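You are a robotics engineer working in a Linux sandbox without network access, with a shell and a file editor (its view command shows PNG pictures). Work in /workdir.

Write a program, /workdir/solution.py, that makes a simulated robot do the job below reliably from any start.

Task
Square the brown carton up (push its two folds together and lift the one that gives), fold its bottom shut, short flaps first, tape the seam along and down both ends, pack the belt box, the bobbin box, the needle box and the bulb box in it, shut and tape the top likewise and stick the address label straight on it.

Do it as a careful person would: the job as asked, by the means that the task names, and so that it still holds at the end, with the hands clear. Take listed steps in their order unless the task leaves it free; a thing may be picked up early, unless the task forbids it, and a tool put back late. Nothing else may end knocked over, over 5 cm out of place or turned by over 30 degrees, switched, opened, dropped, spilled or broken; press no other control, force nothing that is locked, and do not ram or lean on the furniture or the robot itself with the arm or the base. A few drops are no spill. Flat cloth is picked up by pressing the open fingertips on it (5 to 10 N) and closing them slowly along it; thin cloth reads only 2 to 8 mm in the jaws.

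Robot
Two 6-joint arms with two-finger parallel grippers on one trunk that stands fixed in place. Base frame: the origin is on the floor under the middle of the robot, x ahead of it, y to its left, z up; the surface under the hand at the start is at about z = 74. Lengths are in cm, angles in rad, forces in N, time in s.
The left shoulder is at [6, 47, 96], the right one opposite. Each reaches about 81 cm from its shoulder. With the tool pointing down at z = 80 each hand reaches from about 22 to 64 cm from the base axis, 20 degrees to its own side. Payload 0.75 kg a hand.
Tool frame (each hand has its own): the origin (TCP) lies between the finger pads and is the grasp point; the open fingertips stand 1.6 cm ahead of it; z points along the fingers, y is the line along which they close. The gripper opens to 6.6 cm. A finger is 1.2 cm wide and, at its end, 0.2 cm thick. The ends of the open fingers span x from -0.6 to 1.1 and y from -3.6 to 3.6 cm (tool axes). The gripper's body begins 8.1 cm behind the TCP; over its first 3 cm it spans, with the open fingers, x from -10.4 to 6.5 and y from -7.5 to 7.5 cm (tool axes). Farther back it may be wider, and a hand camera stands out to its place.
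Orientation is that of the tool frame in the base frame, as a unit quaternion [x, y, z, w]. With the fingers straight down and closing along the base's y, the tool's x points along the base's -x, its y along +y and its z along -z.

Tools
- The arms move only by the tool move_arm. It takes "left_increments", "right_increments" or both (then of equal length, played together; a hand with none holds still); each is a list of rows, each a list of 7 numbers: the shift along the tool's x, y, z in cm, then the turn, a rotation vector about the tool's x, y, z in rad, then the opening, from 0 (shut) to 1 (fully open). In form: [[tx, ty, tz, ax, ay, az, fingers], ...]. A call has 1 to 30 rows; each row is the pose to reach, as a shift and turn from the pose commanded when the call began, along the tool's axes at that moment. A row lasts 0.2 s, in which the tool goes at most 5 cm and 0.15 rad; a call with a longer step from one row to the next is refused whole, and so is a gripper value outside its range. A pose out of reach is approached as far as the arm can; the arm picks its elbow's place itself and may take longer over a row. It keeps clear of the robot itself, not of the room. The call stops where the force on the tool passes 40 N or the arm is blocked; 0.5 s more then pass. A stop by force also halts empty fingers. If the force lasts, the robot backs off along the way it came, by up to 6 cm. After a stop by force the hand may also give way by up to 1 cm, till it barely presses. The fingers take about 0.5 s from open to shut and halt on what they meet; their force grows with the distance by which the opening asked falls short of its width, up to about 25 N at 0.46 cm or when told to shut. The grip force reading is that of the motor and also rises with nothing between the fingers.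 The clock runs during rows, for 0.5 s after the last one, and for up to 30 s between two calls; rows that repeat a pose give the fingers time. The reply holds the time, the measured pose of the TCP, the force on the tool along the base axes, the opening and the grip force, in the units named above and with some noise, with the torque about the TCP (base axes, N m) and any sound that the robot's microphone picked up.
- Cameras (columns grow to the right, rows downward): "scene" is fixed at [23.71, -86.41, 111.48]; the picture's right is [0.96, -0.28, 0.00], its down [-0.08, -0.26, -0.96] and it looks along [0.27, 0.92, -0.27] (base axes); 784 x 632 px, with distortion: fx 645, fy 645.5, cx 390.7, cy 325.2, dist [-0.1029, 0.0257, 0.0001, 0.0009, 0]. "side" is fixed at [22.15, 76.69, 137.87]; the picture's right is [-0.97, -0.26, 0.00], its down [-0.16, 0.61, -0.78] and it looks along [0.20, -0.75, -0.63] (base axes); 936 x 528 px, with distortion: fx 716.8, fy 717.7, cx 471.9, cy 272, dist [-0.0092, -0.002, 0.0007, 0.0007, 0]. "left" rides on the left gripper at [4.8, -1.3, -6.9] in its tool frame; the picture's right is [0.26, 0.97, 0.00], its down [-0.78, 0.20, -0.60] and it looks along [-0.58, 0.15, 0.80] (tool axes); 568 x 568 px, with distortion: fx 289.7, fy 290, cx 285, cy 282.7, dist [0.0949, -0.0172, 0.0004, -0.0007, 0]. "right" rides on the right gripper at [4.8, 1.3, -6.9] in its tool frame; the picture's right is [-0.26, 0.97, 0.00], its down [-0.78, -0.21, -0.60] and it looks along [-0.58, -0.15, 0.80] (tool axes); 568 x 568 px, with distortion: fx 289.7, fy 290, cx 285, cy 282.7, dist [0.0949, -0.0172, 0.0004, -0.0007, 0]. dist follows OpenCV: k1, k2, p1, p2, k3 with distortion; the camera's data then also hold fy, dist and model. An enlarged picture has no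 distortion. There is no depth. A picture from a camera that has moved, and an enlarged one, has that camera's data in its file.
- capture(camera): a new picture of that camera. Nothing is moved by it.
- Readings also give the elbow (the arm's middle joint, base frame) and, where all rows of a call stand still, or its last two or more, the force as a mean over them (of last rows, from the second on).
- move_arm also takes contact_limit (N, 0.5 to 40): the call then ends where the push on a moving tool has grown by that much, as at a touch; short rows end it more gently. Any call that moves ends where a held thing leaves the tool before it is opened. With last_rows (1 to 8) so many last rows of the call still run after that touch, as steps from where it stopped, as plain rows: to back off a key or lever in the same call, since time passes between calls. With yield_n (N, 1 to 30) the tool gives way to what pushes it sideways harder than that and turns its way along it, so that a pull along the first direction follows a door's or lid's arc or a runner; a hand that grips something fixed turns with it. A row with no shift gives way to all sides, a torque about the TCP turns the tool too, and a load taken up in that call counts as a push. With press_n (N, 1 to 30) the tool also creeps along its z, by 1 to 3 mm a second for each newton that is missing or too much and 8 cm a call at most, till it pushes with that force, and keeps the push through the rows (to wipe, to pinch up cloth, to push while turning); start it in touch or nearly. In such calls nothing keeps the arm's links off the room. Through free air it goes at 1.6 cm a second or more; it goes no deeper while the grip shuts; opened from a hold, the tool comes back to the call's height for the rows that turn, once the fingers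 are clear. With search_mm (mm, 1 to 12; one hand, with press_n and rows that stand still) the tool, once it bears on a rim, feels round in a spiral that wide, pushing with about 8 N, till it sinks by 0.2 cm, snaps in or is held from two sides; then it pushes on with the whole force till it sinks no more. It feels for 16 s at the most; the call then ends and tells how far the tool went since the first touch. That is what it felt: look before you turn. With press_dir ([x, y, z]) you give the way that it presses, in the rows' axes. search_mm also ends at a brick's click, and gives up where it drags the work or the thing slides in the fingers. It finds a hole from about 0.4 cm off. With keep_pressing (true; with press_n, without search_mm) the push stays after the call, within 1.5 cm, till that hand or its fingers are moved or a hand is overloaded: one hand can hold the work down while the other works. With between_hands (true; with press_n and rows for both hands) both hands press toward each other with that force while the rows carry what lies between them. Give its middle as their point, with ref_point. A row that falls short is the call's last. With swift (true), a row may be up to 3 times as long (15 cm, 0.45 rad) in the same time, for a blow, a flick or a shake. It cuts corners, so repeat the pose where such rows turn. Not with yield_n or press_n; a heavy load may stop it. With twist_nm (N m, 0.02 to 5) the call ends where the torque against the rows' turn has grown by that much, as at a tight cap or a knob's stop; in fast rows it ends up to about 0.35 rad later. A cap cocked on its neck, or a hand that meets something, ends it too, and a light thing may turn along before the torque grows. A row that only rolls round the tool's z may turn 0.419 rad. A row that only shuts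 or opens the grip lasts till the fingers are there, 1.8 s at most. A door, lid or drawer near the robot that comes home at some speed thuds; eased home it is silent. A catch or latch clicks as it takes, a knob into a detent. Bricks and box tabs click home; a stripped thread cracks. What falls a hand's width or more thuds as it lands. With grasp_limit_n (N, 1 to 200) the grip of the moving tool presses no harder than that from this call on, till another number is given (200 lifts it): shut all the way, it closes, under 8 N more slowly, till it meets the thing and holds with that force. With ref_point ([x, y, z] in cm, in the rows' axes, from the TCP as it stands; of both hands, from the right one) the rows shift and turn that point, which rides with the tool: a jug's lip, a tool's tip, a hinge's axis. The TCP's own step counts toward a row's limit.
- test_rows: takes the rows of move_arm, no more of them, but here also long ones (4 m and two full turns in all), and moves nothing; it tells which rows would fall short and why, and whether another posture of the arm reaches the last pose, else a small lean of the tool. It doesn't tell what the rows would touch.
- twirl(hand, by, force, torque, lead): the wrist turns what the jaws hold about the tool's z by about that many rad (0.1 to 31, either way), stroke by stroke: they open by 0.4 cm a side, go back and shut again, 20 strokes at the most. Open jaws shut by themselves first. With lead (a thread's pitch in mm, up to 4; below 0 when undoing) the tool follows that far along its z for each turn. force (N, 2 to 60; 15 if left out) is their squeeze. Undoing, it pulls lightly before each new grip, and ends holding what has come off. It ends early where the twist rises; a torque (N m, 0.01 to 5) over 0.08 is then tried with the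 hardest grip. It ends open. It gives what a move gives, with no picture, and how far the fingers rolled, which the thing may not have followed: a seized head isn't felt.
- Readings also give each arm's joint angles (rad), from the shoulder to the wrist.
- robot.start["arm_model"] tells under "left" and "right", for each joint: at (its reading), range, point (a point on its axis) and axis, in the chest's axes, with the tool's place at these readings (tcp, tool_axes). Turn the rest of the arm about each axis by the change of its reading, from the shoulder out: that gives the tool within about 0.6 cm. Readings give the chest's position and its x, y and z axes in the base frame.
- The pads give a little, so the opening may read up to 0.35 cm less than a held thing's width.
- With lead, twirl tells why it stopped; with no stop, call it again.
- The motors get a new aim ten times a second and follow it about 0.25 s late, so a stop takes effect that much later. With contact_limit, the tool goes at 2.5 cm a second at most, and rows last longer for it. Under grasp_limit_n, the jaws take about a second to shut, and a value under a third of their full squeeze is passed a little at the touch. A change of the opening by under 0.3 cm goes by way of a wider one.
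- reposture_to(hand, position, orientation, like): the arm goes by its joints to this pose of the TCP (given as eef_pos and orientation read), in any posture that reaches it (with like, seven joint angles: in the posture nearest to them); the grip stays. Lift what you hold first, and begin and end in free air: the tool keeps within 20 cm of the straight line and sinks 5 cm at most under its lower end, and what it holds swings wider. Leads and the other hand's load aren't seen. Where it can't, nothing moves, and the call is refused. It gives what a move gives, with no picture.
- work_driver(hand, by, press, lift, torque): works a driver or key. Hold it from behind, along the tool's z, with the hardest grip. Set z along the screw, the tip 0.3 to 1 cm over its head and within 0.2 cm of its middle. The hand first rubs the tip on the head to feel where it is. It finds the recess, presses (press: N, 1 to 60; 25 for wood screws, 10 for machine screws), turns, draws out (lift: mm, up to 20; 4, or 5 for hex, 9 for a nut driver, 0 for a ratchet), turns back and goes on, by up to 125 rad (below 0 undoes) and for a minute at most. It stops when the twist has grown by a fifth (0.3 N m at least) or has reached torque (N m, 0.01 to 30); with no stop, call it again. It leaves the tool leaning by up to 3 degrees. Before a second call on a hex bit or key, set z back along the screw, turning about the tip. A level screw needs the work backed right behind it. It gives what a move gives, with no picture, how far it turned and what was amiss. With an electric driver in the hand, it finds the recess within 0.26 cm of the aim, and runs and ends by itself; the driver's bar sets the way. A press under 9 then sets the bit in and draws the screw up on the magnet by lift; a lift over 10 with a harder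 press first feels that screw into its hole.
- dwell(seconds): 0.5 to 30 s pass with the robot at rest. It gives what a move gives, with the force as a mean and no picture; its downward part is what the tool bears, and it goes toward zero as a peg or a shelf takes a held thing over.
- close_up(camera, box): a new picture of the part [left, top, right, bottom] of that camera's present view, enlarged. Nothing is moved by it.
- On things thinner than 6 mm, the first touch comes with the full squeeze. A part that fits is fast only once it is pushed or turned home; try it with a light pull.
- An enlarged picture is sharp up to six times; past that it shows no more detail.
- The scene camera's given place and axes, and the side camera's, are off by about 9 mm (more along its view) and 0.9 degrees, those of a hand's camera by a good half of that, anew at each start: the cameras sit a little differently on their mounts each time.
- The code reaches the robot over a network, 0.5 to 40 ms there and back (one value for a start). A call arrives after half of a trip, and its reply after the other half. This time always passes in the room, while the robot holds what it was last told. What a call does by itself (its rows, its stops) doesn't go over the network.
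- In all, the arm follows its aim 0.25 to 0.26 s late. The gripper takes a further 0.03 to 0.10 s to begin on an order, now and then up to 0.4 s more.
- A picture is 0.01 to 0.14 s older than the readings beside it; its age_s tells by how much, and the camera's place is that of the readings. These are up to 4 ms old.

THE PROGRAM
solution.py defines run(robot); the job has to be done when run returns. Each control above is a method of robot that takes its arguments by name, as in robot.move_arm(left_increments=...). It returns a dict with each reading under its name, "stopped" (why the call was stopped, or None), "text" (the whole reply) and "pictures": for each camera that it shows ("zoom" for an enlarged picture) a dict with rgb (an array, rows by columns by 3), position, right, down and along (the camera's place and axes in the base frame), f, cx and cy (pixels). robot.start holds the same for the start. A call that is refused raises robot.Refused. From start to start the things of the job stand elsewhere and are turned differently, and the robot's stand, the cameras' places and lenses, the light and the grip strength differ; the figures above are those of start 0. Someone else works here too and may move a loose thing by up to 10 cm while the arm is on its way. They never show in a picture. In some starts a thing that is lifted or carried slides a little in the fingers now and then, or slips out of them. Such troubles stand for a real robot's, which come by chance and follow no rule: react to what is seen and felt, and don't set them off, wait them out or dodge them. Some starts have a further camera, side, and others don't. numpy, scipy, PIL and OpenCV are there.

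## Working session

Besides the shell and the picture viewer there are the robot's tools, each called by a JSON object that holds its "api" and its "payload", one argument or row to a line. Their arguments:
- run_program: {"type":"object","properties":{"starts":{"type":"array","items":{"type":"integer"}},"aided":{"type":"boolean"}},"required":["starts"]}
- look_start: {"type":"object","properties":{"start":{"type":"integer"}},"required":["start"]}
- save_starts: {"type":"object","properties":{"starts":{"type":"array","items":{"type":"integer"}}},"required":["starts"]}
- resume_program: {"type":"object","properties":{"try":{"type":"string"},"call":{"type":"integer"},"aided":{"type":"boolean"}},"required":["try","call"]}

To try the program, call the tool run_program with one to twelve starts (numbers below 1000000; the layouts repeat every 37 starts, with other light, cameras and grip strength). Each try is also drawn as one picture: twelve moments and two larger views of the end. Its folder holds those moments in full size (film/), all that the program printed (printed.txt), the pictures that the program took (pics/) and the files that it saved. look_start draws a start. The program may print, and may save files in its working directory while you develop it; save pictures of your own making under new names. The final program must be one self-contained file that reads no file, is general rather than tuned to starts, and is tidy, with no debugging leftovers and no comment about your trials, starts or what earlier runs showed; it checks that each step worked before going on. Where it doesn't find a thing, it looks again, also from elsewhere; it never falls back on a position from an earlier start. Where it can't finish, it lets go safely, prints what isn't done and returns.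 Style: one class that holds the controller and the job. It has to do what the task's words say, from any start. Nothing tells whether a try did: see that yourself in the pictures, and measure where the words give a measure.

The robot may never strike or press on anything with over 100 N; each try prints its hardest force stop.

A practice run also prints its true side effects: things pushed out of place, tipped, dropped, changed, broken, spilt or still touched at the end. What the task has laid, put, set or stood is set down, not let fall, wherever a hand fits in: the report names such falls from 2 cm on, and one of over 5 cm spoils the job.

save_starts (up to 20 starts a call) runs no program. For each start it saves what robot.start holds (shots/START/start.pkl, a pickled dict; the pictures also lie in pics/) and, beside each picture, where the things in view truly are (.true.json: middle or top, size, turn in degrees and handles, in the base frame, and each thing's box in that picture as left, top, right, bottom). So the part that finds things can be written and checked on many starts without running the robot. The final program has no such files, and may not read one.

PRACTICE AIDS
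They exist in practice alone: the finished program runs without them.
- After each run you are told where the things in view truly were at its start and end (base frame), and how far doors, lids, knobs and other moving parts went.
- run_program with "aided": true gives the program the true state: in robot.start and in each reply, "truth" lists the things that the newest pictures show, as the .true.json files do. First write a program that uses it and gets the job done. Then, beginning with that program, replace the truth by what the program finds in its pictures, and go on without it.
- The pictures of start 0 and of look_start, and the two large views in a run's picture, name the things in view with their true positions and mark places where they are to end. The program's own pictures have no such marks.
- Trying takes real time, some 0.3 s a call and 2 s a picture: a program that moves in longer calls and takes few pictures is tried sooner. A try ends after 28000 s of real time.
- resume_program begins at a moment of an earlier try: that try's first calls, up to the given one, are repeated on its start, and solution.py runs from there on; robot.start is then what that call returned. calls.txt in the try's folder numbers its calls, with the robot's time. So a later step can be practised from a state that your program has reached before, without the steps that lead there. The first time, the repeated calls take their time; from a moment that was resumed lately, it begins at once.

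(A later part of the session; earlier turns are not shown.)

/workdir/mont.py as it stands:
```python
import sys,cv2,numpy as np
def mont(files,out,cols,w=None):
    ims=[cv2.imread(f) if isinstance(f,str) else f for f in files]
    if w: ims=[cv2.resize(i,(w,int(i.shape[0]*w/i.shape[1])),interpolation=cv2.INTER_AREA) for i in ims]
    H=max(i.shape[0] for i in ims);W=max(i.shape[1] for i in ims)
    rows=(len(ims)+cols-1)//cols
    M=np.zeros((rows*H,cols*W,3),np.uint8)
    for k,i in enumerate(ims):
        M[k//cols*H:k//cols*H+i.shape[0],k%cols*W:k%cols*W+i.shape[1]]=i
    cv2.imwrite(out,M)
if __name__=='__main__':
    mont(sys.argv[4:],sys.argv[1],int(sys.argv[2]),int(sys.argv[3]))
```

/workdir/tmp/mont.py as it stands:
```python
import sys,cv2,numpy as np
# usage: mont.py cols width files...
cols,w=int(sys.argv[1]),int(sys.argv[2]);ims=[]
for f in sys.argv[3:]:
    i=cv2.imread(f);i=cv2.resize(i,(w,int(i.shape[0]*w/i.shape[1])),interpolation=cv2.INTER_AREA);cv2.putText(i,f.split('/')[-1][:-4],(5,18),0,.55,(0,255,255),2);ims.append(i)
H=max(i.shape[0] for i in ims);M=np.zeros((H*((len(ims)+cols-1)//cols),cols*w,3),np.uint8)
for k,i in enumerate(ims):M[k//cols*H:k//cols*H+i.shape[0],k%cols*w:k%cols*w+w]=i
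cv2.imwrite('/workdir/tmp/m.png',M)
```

```bash
cd /workdir; ls runs/099_start23/pics | grep -E "_left.png" | tr '\n' ' ' | cut -c1-1500; echo; sed -n 140,260p lib/see.py
```

```text
000_left.png 006_left.png 009_left.png 011_left.png 013_left.png 016_left.png 018_left.png 021_left.png 023_left.png 026_left.png 028_left.png 066_left.png 080_left.png 106_left.png 116_left.png 139_left.png 149_left.png 162_left.png 173_left.png 189_left.png 201_left.png 210_left.png 215_left.png 224_left.png 233_left.png 251_left.png 262_left.png 284_left.png 292_left.png 320_left.png 404_left.png 409_left.png 411_left.png 413_left.png 438_left.png 444_left.png 454_left.png 515_left.png 520_left.png 522_left.png 524_left.png 549_left.png 555_left.png 565_left.png 616_left.png 621_left.png 623_left.png 625_left.png 650_left.png 656_left.png 667_left.png 747_left.png 752_left.png 754_left.png 756_left.png 

    edge = np.repeat(np.arange(len(ends)), counts)
    share = (np.arange(len(edge)) - np.repeat(np.cumsum(counts) - counts, counts) + 0.5) / counts[edge]
    along = (ends[:, 1] - ends[:, 0])[edge]
    uv, normal = ends[edge, 0] + along * share[:, None], along[:, ::-1] * [1, -1] / lengths[edge, None]
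    mask = cv2.morphologyEx(silhouette(view, bodies, T), cv2.MORPH_CLOSE, np.ones((7, 7), np.uint8))
    side = sample(mask, uv - normal * 1.6, 1, 0) - sample(mask, uv + normal * 1.6, 1, 0)
    keep = (side != 0) & (sample(view["hidden"], uv, 1, 0) == 0)
    edge, share, uv, normal = edge[keep], share[keep], uv[keep], normal[keep] * side[keep, None]
    steps = np.arange(-reach - 2, reach + 2.1, 0.5)
    rays = uv[:, None] + normal[:, None] * steps[:, None]
    profile, blind = sample(colour_map(view, colour), rays), sample(view["hidden"], rays, 1, 0)
    fall = (profile[:, :-8] - profile[:, 8:]) * (1 - np.maximum(blind[:, :-8], blind[:, 8:]))
    best = (fall * (1 - 0.3 * np.abs(steps[4:-4]) / reach)).argmax(1)
    near = np.maximum(fall - 0.2, 0) * (np.abs(np.arange(fall.shape[1]) - best[:, None]) <= 6)
    found = fall[np.arange(len(best)), best] > 0.4
    border = uv + normal * (near @ steps[4:-4] / (near.sum(1) + 1e-9))[:, None]
    return edge[found], share[found], border[found], normal[found], len(found)


def fit_outline(views, shape, guess, spread, colour, cameras=None, reaches=(30, 16, 8, 4)):
    """Adjusts numbers till the outline of shape(numbers) lies on the colour's border in all views.
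    A view may name its own "colour" and the "part" of the blocks that has it.
    Gives the numbers and, for each view, how many outline points agree and how many were in sight."""
    x = guess = np.array(guess, float)
    cameras = cameras or (lambda x: [view["pose"] for view in views])
    for reach in reaches:
        bodies = corners(shape(x))
        matches = [outline_matches(view, bodies[:view.get("part")], view.get("colour", colour), reach, T) for view, T in zip(views, cameras(x))]

        def misses(x):
            ends = corners(shape(x))[:, CUBE_EDGES].reshape(-1, 2, 3)
            return [((project(view, ends[edge, 0] + (ends[edge, 1] - ends[edge, 0]) * share[:, None], T) - border) * normal).sum(1)
                    for view, T, (edge, share, border, normal, _) in zip(views, cameras(x), matches)]

        miss = np.concatenate(misses(x))
        slope = np.array([(np.concatenate(misses(x + d)) - miss) / 1e-3 for d in np.diag(spread) * 1e-3]).T
        step, scale = np.zeros(len(x)), reach / 4
        for attempt in range(8):
            weight = 1 / (1 + ((miss + slope @ step) / (scale * max(4 - attempt, 1))) ** 2) / (3 * scale) ** 2
            step = -np.linalg.solve((slope.T * weight) @ slope + np.eye(len(x)), (slope.T * weight) @ miss + (x - guess) / spread)
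        x = x + step * spread
    return x, np.array([((np.abs(miss) < 3.5).sum(), match[4]) for miss, match in zip(misses(x), matches)])


def likely_places(views, solids, colour, guess, leeway, count=3):
    """The places (x, y, azimuth) within a leeway of the guess where a shape covers most of the colour."""
    bodies = corners(solids)
    middles = bodies.mean(1, keepdims=True)
    points = np.concatenate([middles + (bodies - middles) * s for s in (0.45, 0.85)], 1).reshape(-1, 3)
    points = np.unique(points.round(), axis=0) if len(points) > 100 else points
    size = np.ptp(points[:, :2], axis=0).max()
    steps = np.array([size / 16 + 0.4, size / 16 + 0.4, 4 + 80 / size])
    places = np.stack(np.meshgrid(*[g + np.arange(-(r // d), r // d + 1) * d for g, r, d in zip(guess, leeway, steps)]), -1).reshape(-1, 3)
    spots = points @ spin(2, -rad(places[:, 2])) + (places * [1, 1, 0])[:, None]
    scores = sum(sample((colour_map(view, colour) - 0.5) * ~view["hidden"], project(view, spots), 0, 0).sum(1) for view in views)
    best = []
    for place in places[np.argsort(-scores)[:400]]:
        if len(best) < count and all(np.abs((place - other) / steps).max() > 2.5 for other in best):
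            best.append(place)
    return best


def locate(views, shape, colour, guess, leeway, least=0.55):
    """Where a thing stands on the table: x, y, azimuth and the further numbers that its shape takes; None if it is not seen."""
    def solids(x):
        return placed(frame(x[:2], x[2]), shape(*x[3:]))

    fits = [fit_outline(views, solids, [*place, *guess[3:]], [2, 2, 8, *leeway[3:]], colour, reaches=(40, 24, 14, 8, 5))
            for place in [guess[:3], *likely_places(views, shape(*guess[3:]), colour, guess[:3], leeway[:3])]]
    TRACE.append((colour, fits))
    fits = [(x, agree, seen) for x, tally in fits for agree, seen in [tally.sum(0)] if agree > max(least * seen, 12)]
    if not fits:
        return None
    cover = 0
    for view in views:
        masks = np.array([silhouette(view, corners(solids(x))) & ~view["hidden"] for x, _, _ in fits])
        cover += (masks * (2 * colour_map(view, colour) - 1)).sum((1, 2)) / (masks.sum((1, 2)).max() + 300)
    TRACE.append(cover)
    return max((fit for fit, share in zip(fits, cover) if share > cover.max() - 0.25), key=lambda fit: 2 * fit[1] - fit[2])[0]


TRACE = []


class Eyes(Arms):
    def __init__(self, robot):
        super().__init__(robot)
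        self.grey, self.places = {}, {}
        self.scene_error = np.eye(4)

    # ---- seeing

    def develop(self, camera, picture):
        """A picture without distortion, with its camera's pose and the parts that the robot hides."""
        focal, centre = np.array([picture["f"], picture.get("fy", picture["f"])]), np.array([picture["cx"], picture["cy"]])
        lens = np.array([[focal[0], 0, centre[0]], [0, focal[1], centre[1]], [0, 0, 1]]), np.array(picture.get("dist", np.zeros(5)), float)
        view = {"camera": camera, "rgb": cv2.undistort(picture["rgb"], *lens), "focal": focal, "centre": centre}
        hidden = (cv2.undistort(np.full(picture["rgb"].shape[:2], 255, np.uint8), *lens) < 255).astype(np.uint8)
        if camera in HANDS:
            view["joints"] = self.joints(camera) - self.offset[camera]
            view["pose"] = self.at(camera) @ self.mount[camera]
            points = hand_spheres(self.gap(camera) / FULL_GAP)[:40, :3]
            fingers = points[0::4].tolist() + points[1::4].tolist(), points[2::4].tolist() + points[3::4].tolist()
            hidden |= cv2.dilate(silhouette(view, fingers, self.mount[camera]), cv2.getStructuringElement(cv2.MORPH_ELLIPSE, (31, 31)))
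        else:
            view["pose"] = self.scene_error @ camera_pose(picture)
        for h in set(HANDS) - {camera}:
            hand, (elbow, wrist) = self.body(h, self.joints(h))[0][0], self.chain(h, self.joints(h))[:2]
            limbs = [np.r_[a + CUBE * 3.2, b + CUBE * 3.2] for a, b in ((self.shoulder[h], elbow), (elbow, wrist), (wrist, hand[98]))]
            limbs += [np.concatenate([part + d for d in CUBE * 0.5]) for part in (hand[:40], hand[40:80], hand[80:98])]
            hidden |= silhouette(view, [limb for limb in limbs if apply(inv(view["pose"]), limb)[:, 2].min() > 1])
        view["hidden"] = cv2.dilate(hidden, np.ones((5, 5), np.uint8)) > 0
        if camera not in self.grey:
            spots = project(view, np.array(grid(np.arange(29, 62, 1.5), np.arange(-50, 45, 1.5), (TABLE,)))[:, :3]).round().astype(int)
            spots = spots[sample(view["hidden"], spots, 1, 0) == 0]
            seen = view["rgb"][spots[:, 1], spots[:, 0]].astype(np.float32)
            seen = seen[(np.ptp(seen, axis=1) < 0.24 * seen.max(1)) & (seen.max(1) > 70)]
            if len(seen) > 40:
                self.grey[camera] = np.median(seen, 0)
        view["grey"] = self.grey.get(camera, np.full(3, 150, np.float32))
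        return view
```

```bash
cd /workdir; sed -n 260,410p lib/see.py
```

```text
        return view

    def look(self, camera):
        return self.develop(camera, self.call("capture", camera=camera)["pictures"][camera])

    def vantages(self, h, target, distance, count=1500, pitch=35):
        """Free postures from which a hand's camera sees a point from about that far, beside its fingers."""
        pitch, azimuth, roll, tilt, reach = self.rng.uniform([pitch, 0, 0, 14, 0.85], [90, 360, 360, 24, 1.2], (count, 5)).T
        R = spin(2, rad(azimuth)) @ spin(1, rad(pitch + 90)) @ spin(2, rad(roll))
        eyes = np.tile(np.eye(4), (count, 1, 1))
        eyes[:, :3, 3], eyes[:, :3, :3] = target - R[:, :, 2] * (reach * distance)[:, None], R @ spin(0, -rad(tilt))
        Q = self.ik(h, eyes @ inv(self.mount[h]))
        Q = Q[self.leeway(h, Q) > 0.15]
        return Q[self.clearance(h, Q, opening=1) > 3] if len(Q) else Q

    def look_from(self, h, target, distance=28, besides=(), facing=Z):
        """A picture of a point from the nearest vantage that faces it well and is not close to one of the earlier views."""
        Q = self.vantages(h, np.asarray(target, float), distance, 4000, 10 + 25 * facing[2])
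        if not len(Q):
            return self.look("scene")
        p, R = self.chain(h, Q)[2:]
        eyes = p + R @ self.mount[h][:3, 3]
        crowding = sum(np.maximum(15 - np.linalg.norm(eyes - view["pose"][:3, 3], axis=1), 0) for view in besides)
        slant = np.maximum(0.6 - (eyes - target) @ facing / np.linalg.norm(eyes - target, axis=1), 0)
        self.travel(h, Q[np.argmin(np.abs(Q - self.aim[h]).sum(1) + crowding + 40 * slant)], opening=1)
        return self.look(h)

    def find(self, name, h, shape, colour, guess, leeway, views, least=0.55):
        """Locates a thing in the given views; where that fails, the hand looks for it from elsewhere."""
        views, h = list(views), HANDS[h == LEFT] if len(self.load[h]) else h
        for attempt in range(4):
            x = locate(views[-3:] if attempt else views, shape, colour, guess, leeway, least)
            if x is not None:
                self.places[name] = x
                return x
            leeway = [max(leeway[0], 12), max(leeway[1], 12), max(leeway[2], 30), *leeway[3:]]
            views += [self.look("scene"), self.look_from(h, [*guess[:2], TABLE + 4], 34, views)]
        raise Stuck(f"the {name} was not found")

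    def park(self, h):
        self.travel(h, tip([33, 36 * OWN[h], 103], lean(-25 * OWN[h], 70)), opening=1)

    def calibration_views(self, h, target, count=10):
        Q = self.vantages(h, target, 33, 4000)
        chosen, weights = [self.aim[h]], np.array([2, 2, 2, 1, 1, 0.6])
        for k in range(count):
            chosen.append(Q[np.argmax(np.min([np.linalg.norm((Q - q) * weights, axis=1) for q in chosen], 0))])
        views, chosen = [], chosen[1:]
        while chosen:
            with suppress(Stuck):
                self.travel(h, chosen.pop(int(np.argmin([np.abs(q - self.aim[h]).sum() for q in chosen]))))
            views.append(self.look(h))
        self.park(h)
        return views

    def calibrate(self):
        """Finds the joints' and the cameras' errors from many views of the flat carton, and gives those views."""
        scene = self.look("scene")
        rough = likely_places([scene], lying_carton(), "brown", (45, 0, 0), (14, 22, 25))[0]
        target = apply(frame(rough[:2], rough[2]), [0, -7.5, TABLE + 1])
        self.solids["unseen"] = block([52, 0, TABLE], [56, 150, 18])
        self.solids["card"] = block([rough[0] + 32, rough[1] + 5, TABLE], [32, 56, 56])
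        for h in HANDS:
            self.park(h)
        for attempt in range(3):
            before = self.look("scene")
            views = [view for h in HANDS for view in self.calibration_views(h, target)] + [self.look("scene")]

            def mounts(x):
                return {camera: T @ pose(e[:3], rot(e[3:])) for (camera, T), e in zip(given.items(), x[3:21].reshape(3, 6))}

            def cameras(x):
                mount, offset = mounts(x), dict(zip(HANDS, x[21:].reshape(2, 6)))
                return [self.fk(h, view["joints"] + offset[h]) @ mount[h] if h in HANDS else mount[h] for view in views for h in [view["camera"]]]

            given = {LEFT: self.mount[LEFT], RIGHT: self.mount[RIGHT], "scene": scene["pose"]}
            rough = likely_places(views, lying_carton(), "brown", rough, (13, 13, 15))[0]
            spread = np.r_[3, 3, 5, np.tile(np.r_[0.35, 0.35, 0.6, rad([0.5] * 3)], 2), 0.7, 0.7, 1.2, rad([0.9] * 3),
                           np.tile(rad([1.2, 1, 1, 2, 3, 3]), 2)]
            x, tally = fit_outline(views, lambda x: placed(frame(x[:2], x[2]), lying_carton()), np.r_[rough, np.zeros(30)], spread,
                                   "brown", cameras, (45, 30, 30, 16, 8, 4, 4))
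            TRACE.append(("calibration", x, tally))
            if np.mean(tally[:, 0] > 0.6 * tally[:, 1]) > 0.85:
                break
        else:
            raise Stuck("the flat carton could not be measured")
        for view, T in zip(views, cameras(x)):
            view["pose"] = T
        self.mount, self.offset = mounts(x), dict(zip(HANDS, x[21:].reshape(2, 6)))
        self.scene_error = self.mount.pop("scene") @ inv(given["scene"])
        for h in HANDS:
            self.aim[h] = self.aim[h] + self.offset[h]
        self.places["carton"] = np.r_[x[:3], FLAT]
        return views

    def forget(self, prefix):
        self.solids = {name: solid for name, solid in self.solids.items() if not name.startswith(prefix)}

    def note(self, prefix, T, solids):
        self.forget(prefix)
        self.solids.update(placed(T, solids))

    def find_box(self, name, views, guess, leeway):
        x = self.find(name, LEFT, lambda: box_shape(name), BOXES[name][0], guess, leeway, views)
        self.note(name, frame(x[:2], x[2]), box_shape(name))
        return frame(x[:2], x[2], TRAY_FLOOR + BOXES[name][1][2] / 2)

    def find_gun(self, views, guess, leeway):
        x = self.find("tape gun", RIGHT, lambda: placed(pose(Z * GUN_HEIGHT), GUN_RED), "red", guess, leeway, views)
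        G = frame(x[:2], x[2], GUN_HEIGHT)
        self.note("gun", G, GUN_SOLIDS)
        return G

    def find_label(self, views, guess, leeway):
        x = self.find("address label", RIGHT, lambda: LABEL_SHAPE, "white", guess, leeway, views)
        self.note("feeder", frame(x[:2], x[2]), {**FEEDER, "feeder's label": LABEL_SHAPE["label"]})
        return frame(x[:2], x[2], LABEL_HEIGHT)

    def table_edge(self, views, x, y):
        """How far ahead the light table top begins, before the flat carton at x, y."""
        xs = np.arange(x - 14, 17, -0.5)
        spots = np.array(grid(xs, y + np.arange(-30, 20, 2), (TABLE,)))[:, :3]
        light = [np.where(sample(view["hidden"], uv, 1, 0) == 0, sample(view["rgb"][..., 1], uv, 0, 0) / view["grey"][1], np.nan).reshape(len(xs), -1)
                 for view in views for uv in [project(view, spots)]]
        return np.max(xs[np.nanmedian(np.concatenate(light, 1), 1) < 0.6], initial=17)

    def survey(self):
        """Finds everything on the table and notes it as solids."""
        views = self.calibrate()
        x, y, azimuth = self.places["carton"][:3]
        self.solids["card"] = block([x + 42, y + 6, TABLE], [32, 44, 56])
        self.edge = self.table_edge(views, x, y)

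        def sights(h, target):
            nearest = sorted((view for view in views if not sample(view["hidden"], project(view, [target]), 1, 0)[0]),
                             key=lambda view: np.linalg.norm(view["pose"][:3, 3] - target))
            return nearest[:3] + [self.look_from(h, target, 34), views[-1]]

        seen = sights(LEFT, np.array([x - 1, y + 27, TABLE + 3]))
        boxes = np.array([self.find_box(name, seen, (x - 1, y + 27, 0), (22, 16, 90))[:2, 3] for name in BOXES]) @ [1, 1j]
        places = np.array([place for _, _, place in BOXES.values()]) @ [1, 1j]
        trays = [(boxes[i] - places[i] * turn / abs(turn), turn / abs(turn))
                 for i in range(4) for j in range(i) for turn in [(boxes[i] - boxes[j]) / (places[i] - places[j])]]
        centre, turn = min(trays, key=lambda tray: np.abs(tray[0] + tray[1] * places - boxes).sum())
        self.solids["tray"] = block([centre.real, centre.imag, TABLE], [30.5, 20.5, 2.6], rot(Z * np.angle(turn)))
        self.park(LEFT)
        self.find_gun(sights(RIGHT, np.array([x - 2, y - 42, TABLE + 3])), (x - 2, y - 44, 0), (14, 16, 40))
        self.find_label(sights(RIGHT, np.array([x + 21, y - 27, LABEL_HEIGHT])), (x + 21, y - 27, 0), (12, 14, 35))
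        self.forget("unseen")
        self.note("carton", frame((x, y), azimuth), lying_carton())
```

```bash
cd /workdir; python tmp/mont.py 3 500 runs/099_start23/pics/262_left.png runs/099_start23/pics/292_left.png runs/099_start23/pics/284_left.png runs/099_start23/pics/289_zoom.png runs/099_start23/pics/298_zoom.png runs/099_start23/pics/306_zoom.png
```

```text
(no output)
```

View /workdir/tmp/m.png

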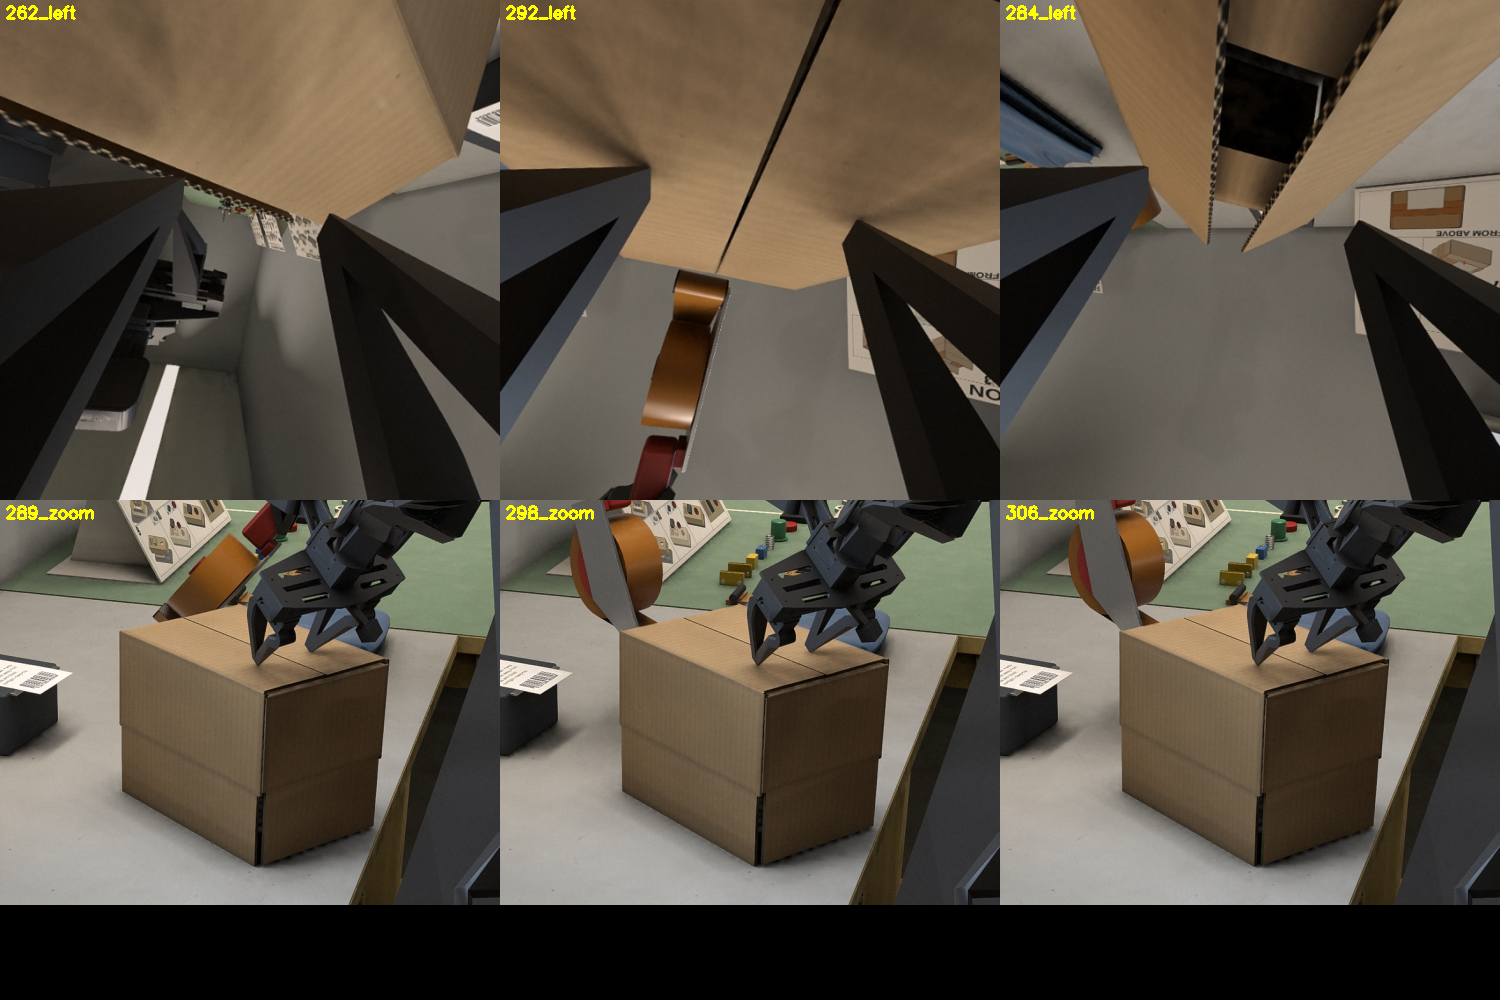

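```bash
cd /workdir; ls runs/099_start23/pics | grep -E "^3[123].*png" | tr '\n' ' '; python tmp/mont.py 3 500 runs/099_start23/pics/320_left.png runs/099_start23/pics/454_left.png runs/099_start23/pics/565_left.png $(ls runs/099_start23/pics/3[23]*zoom.png | head -3)
```

```text
314_scene.png 315_zoom.png 317_scene.png 318_zoom.png 320_left.png 325_scene.png 326_zoom.png 328_scene.png 329_zoom.png 334_scene.png 335_zoom.png 
```

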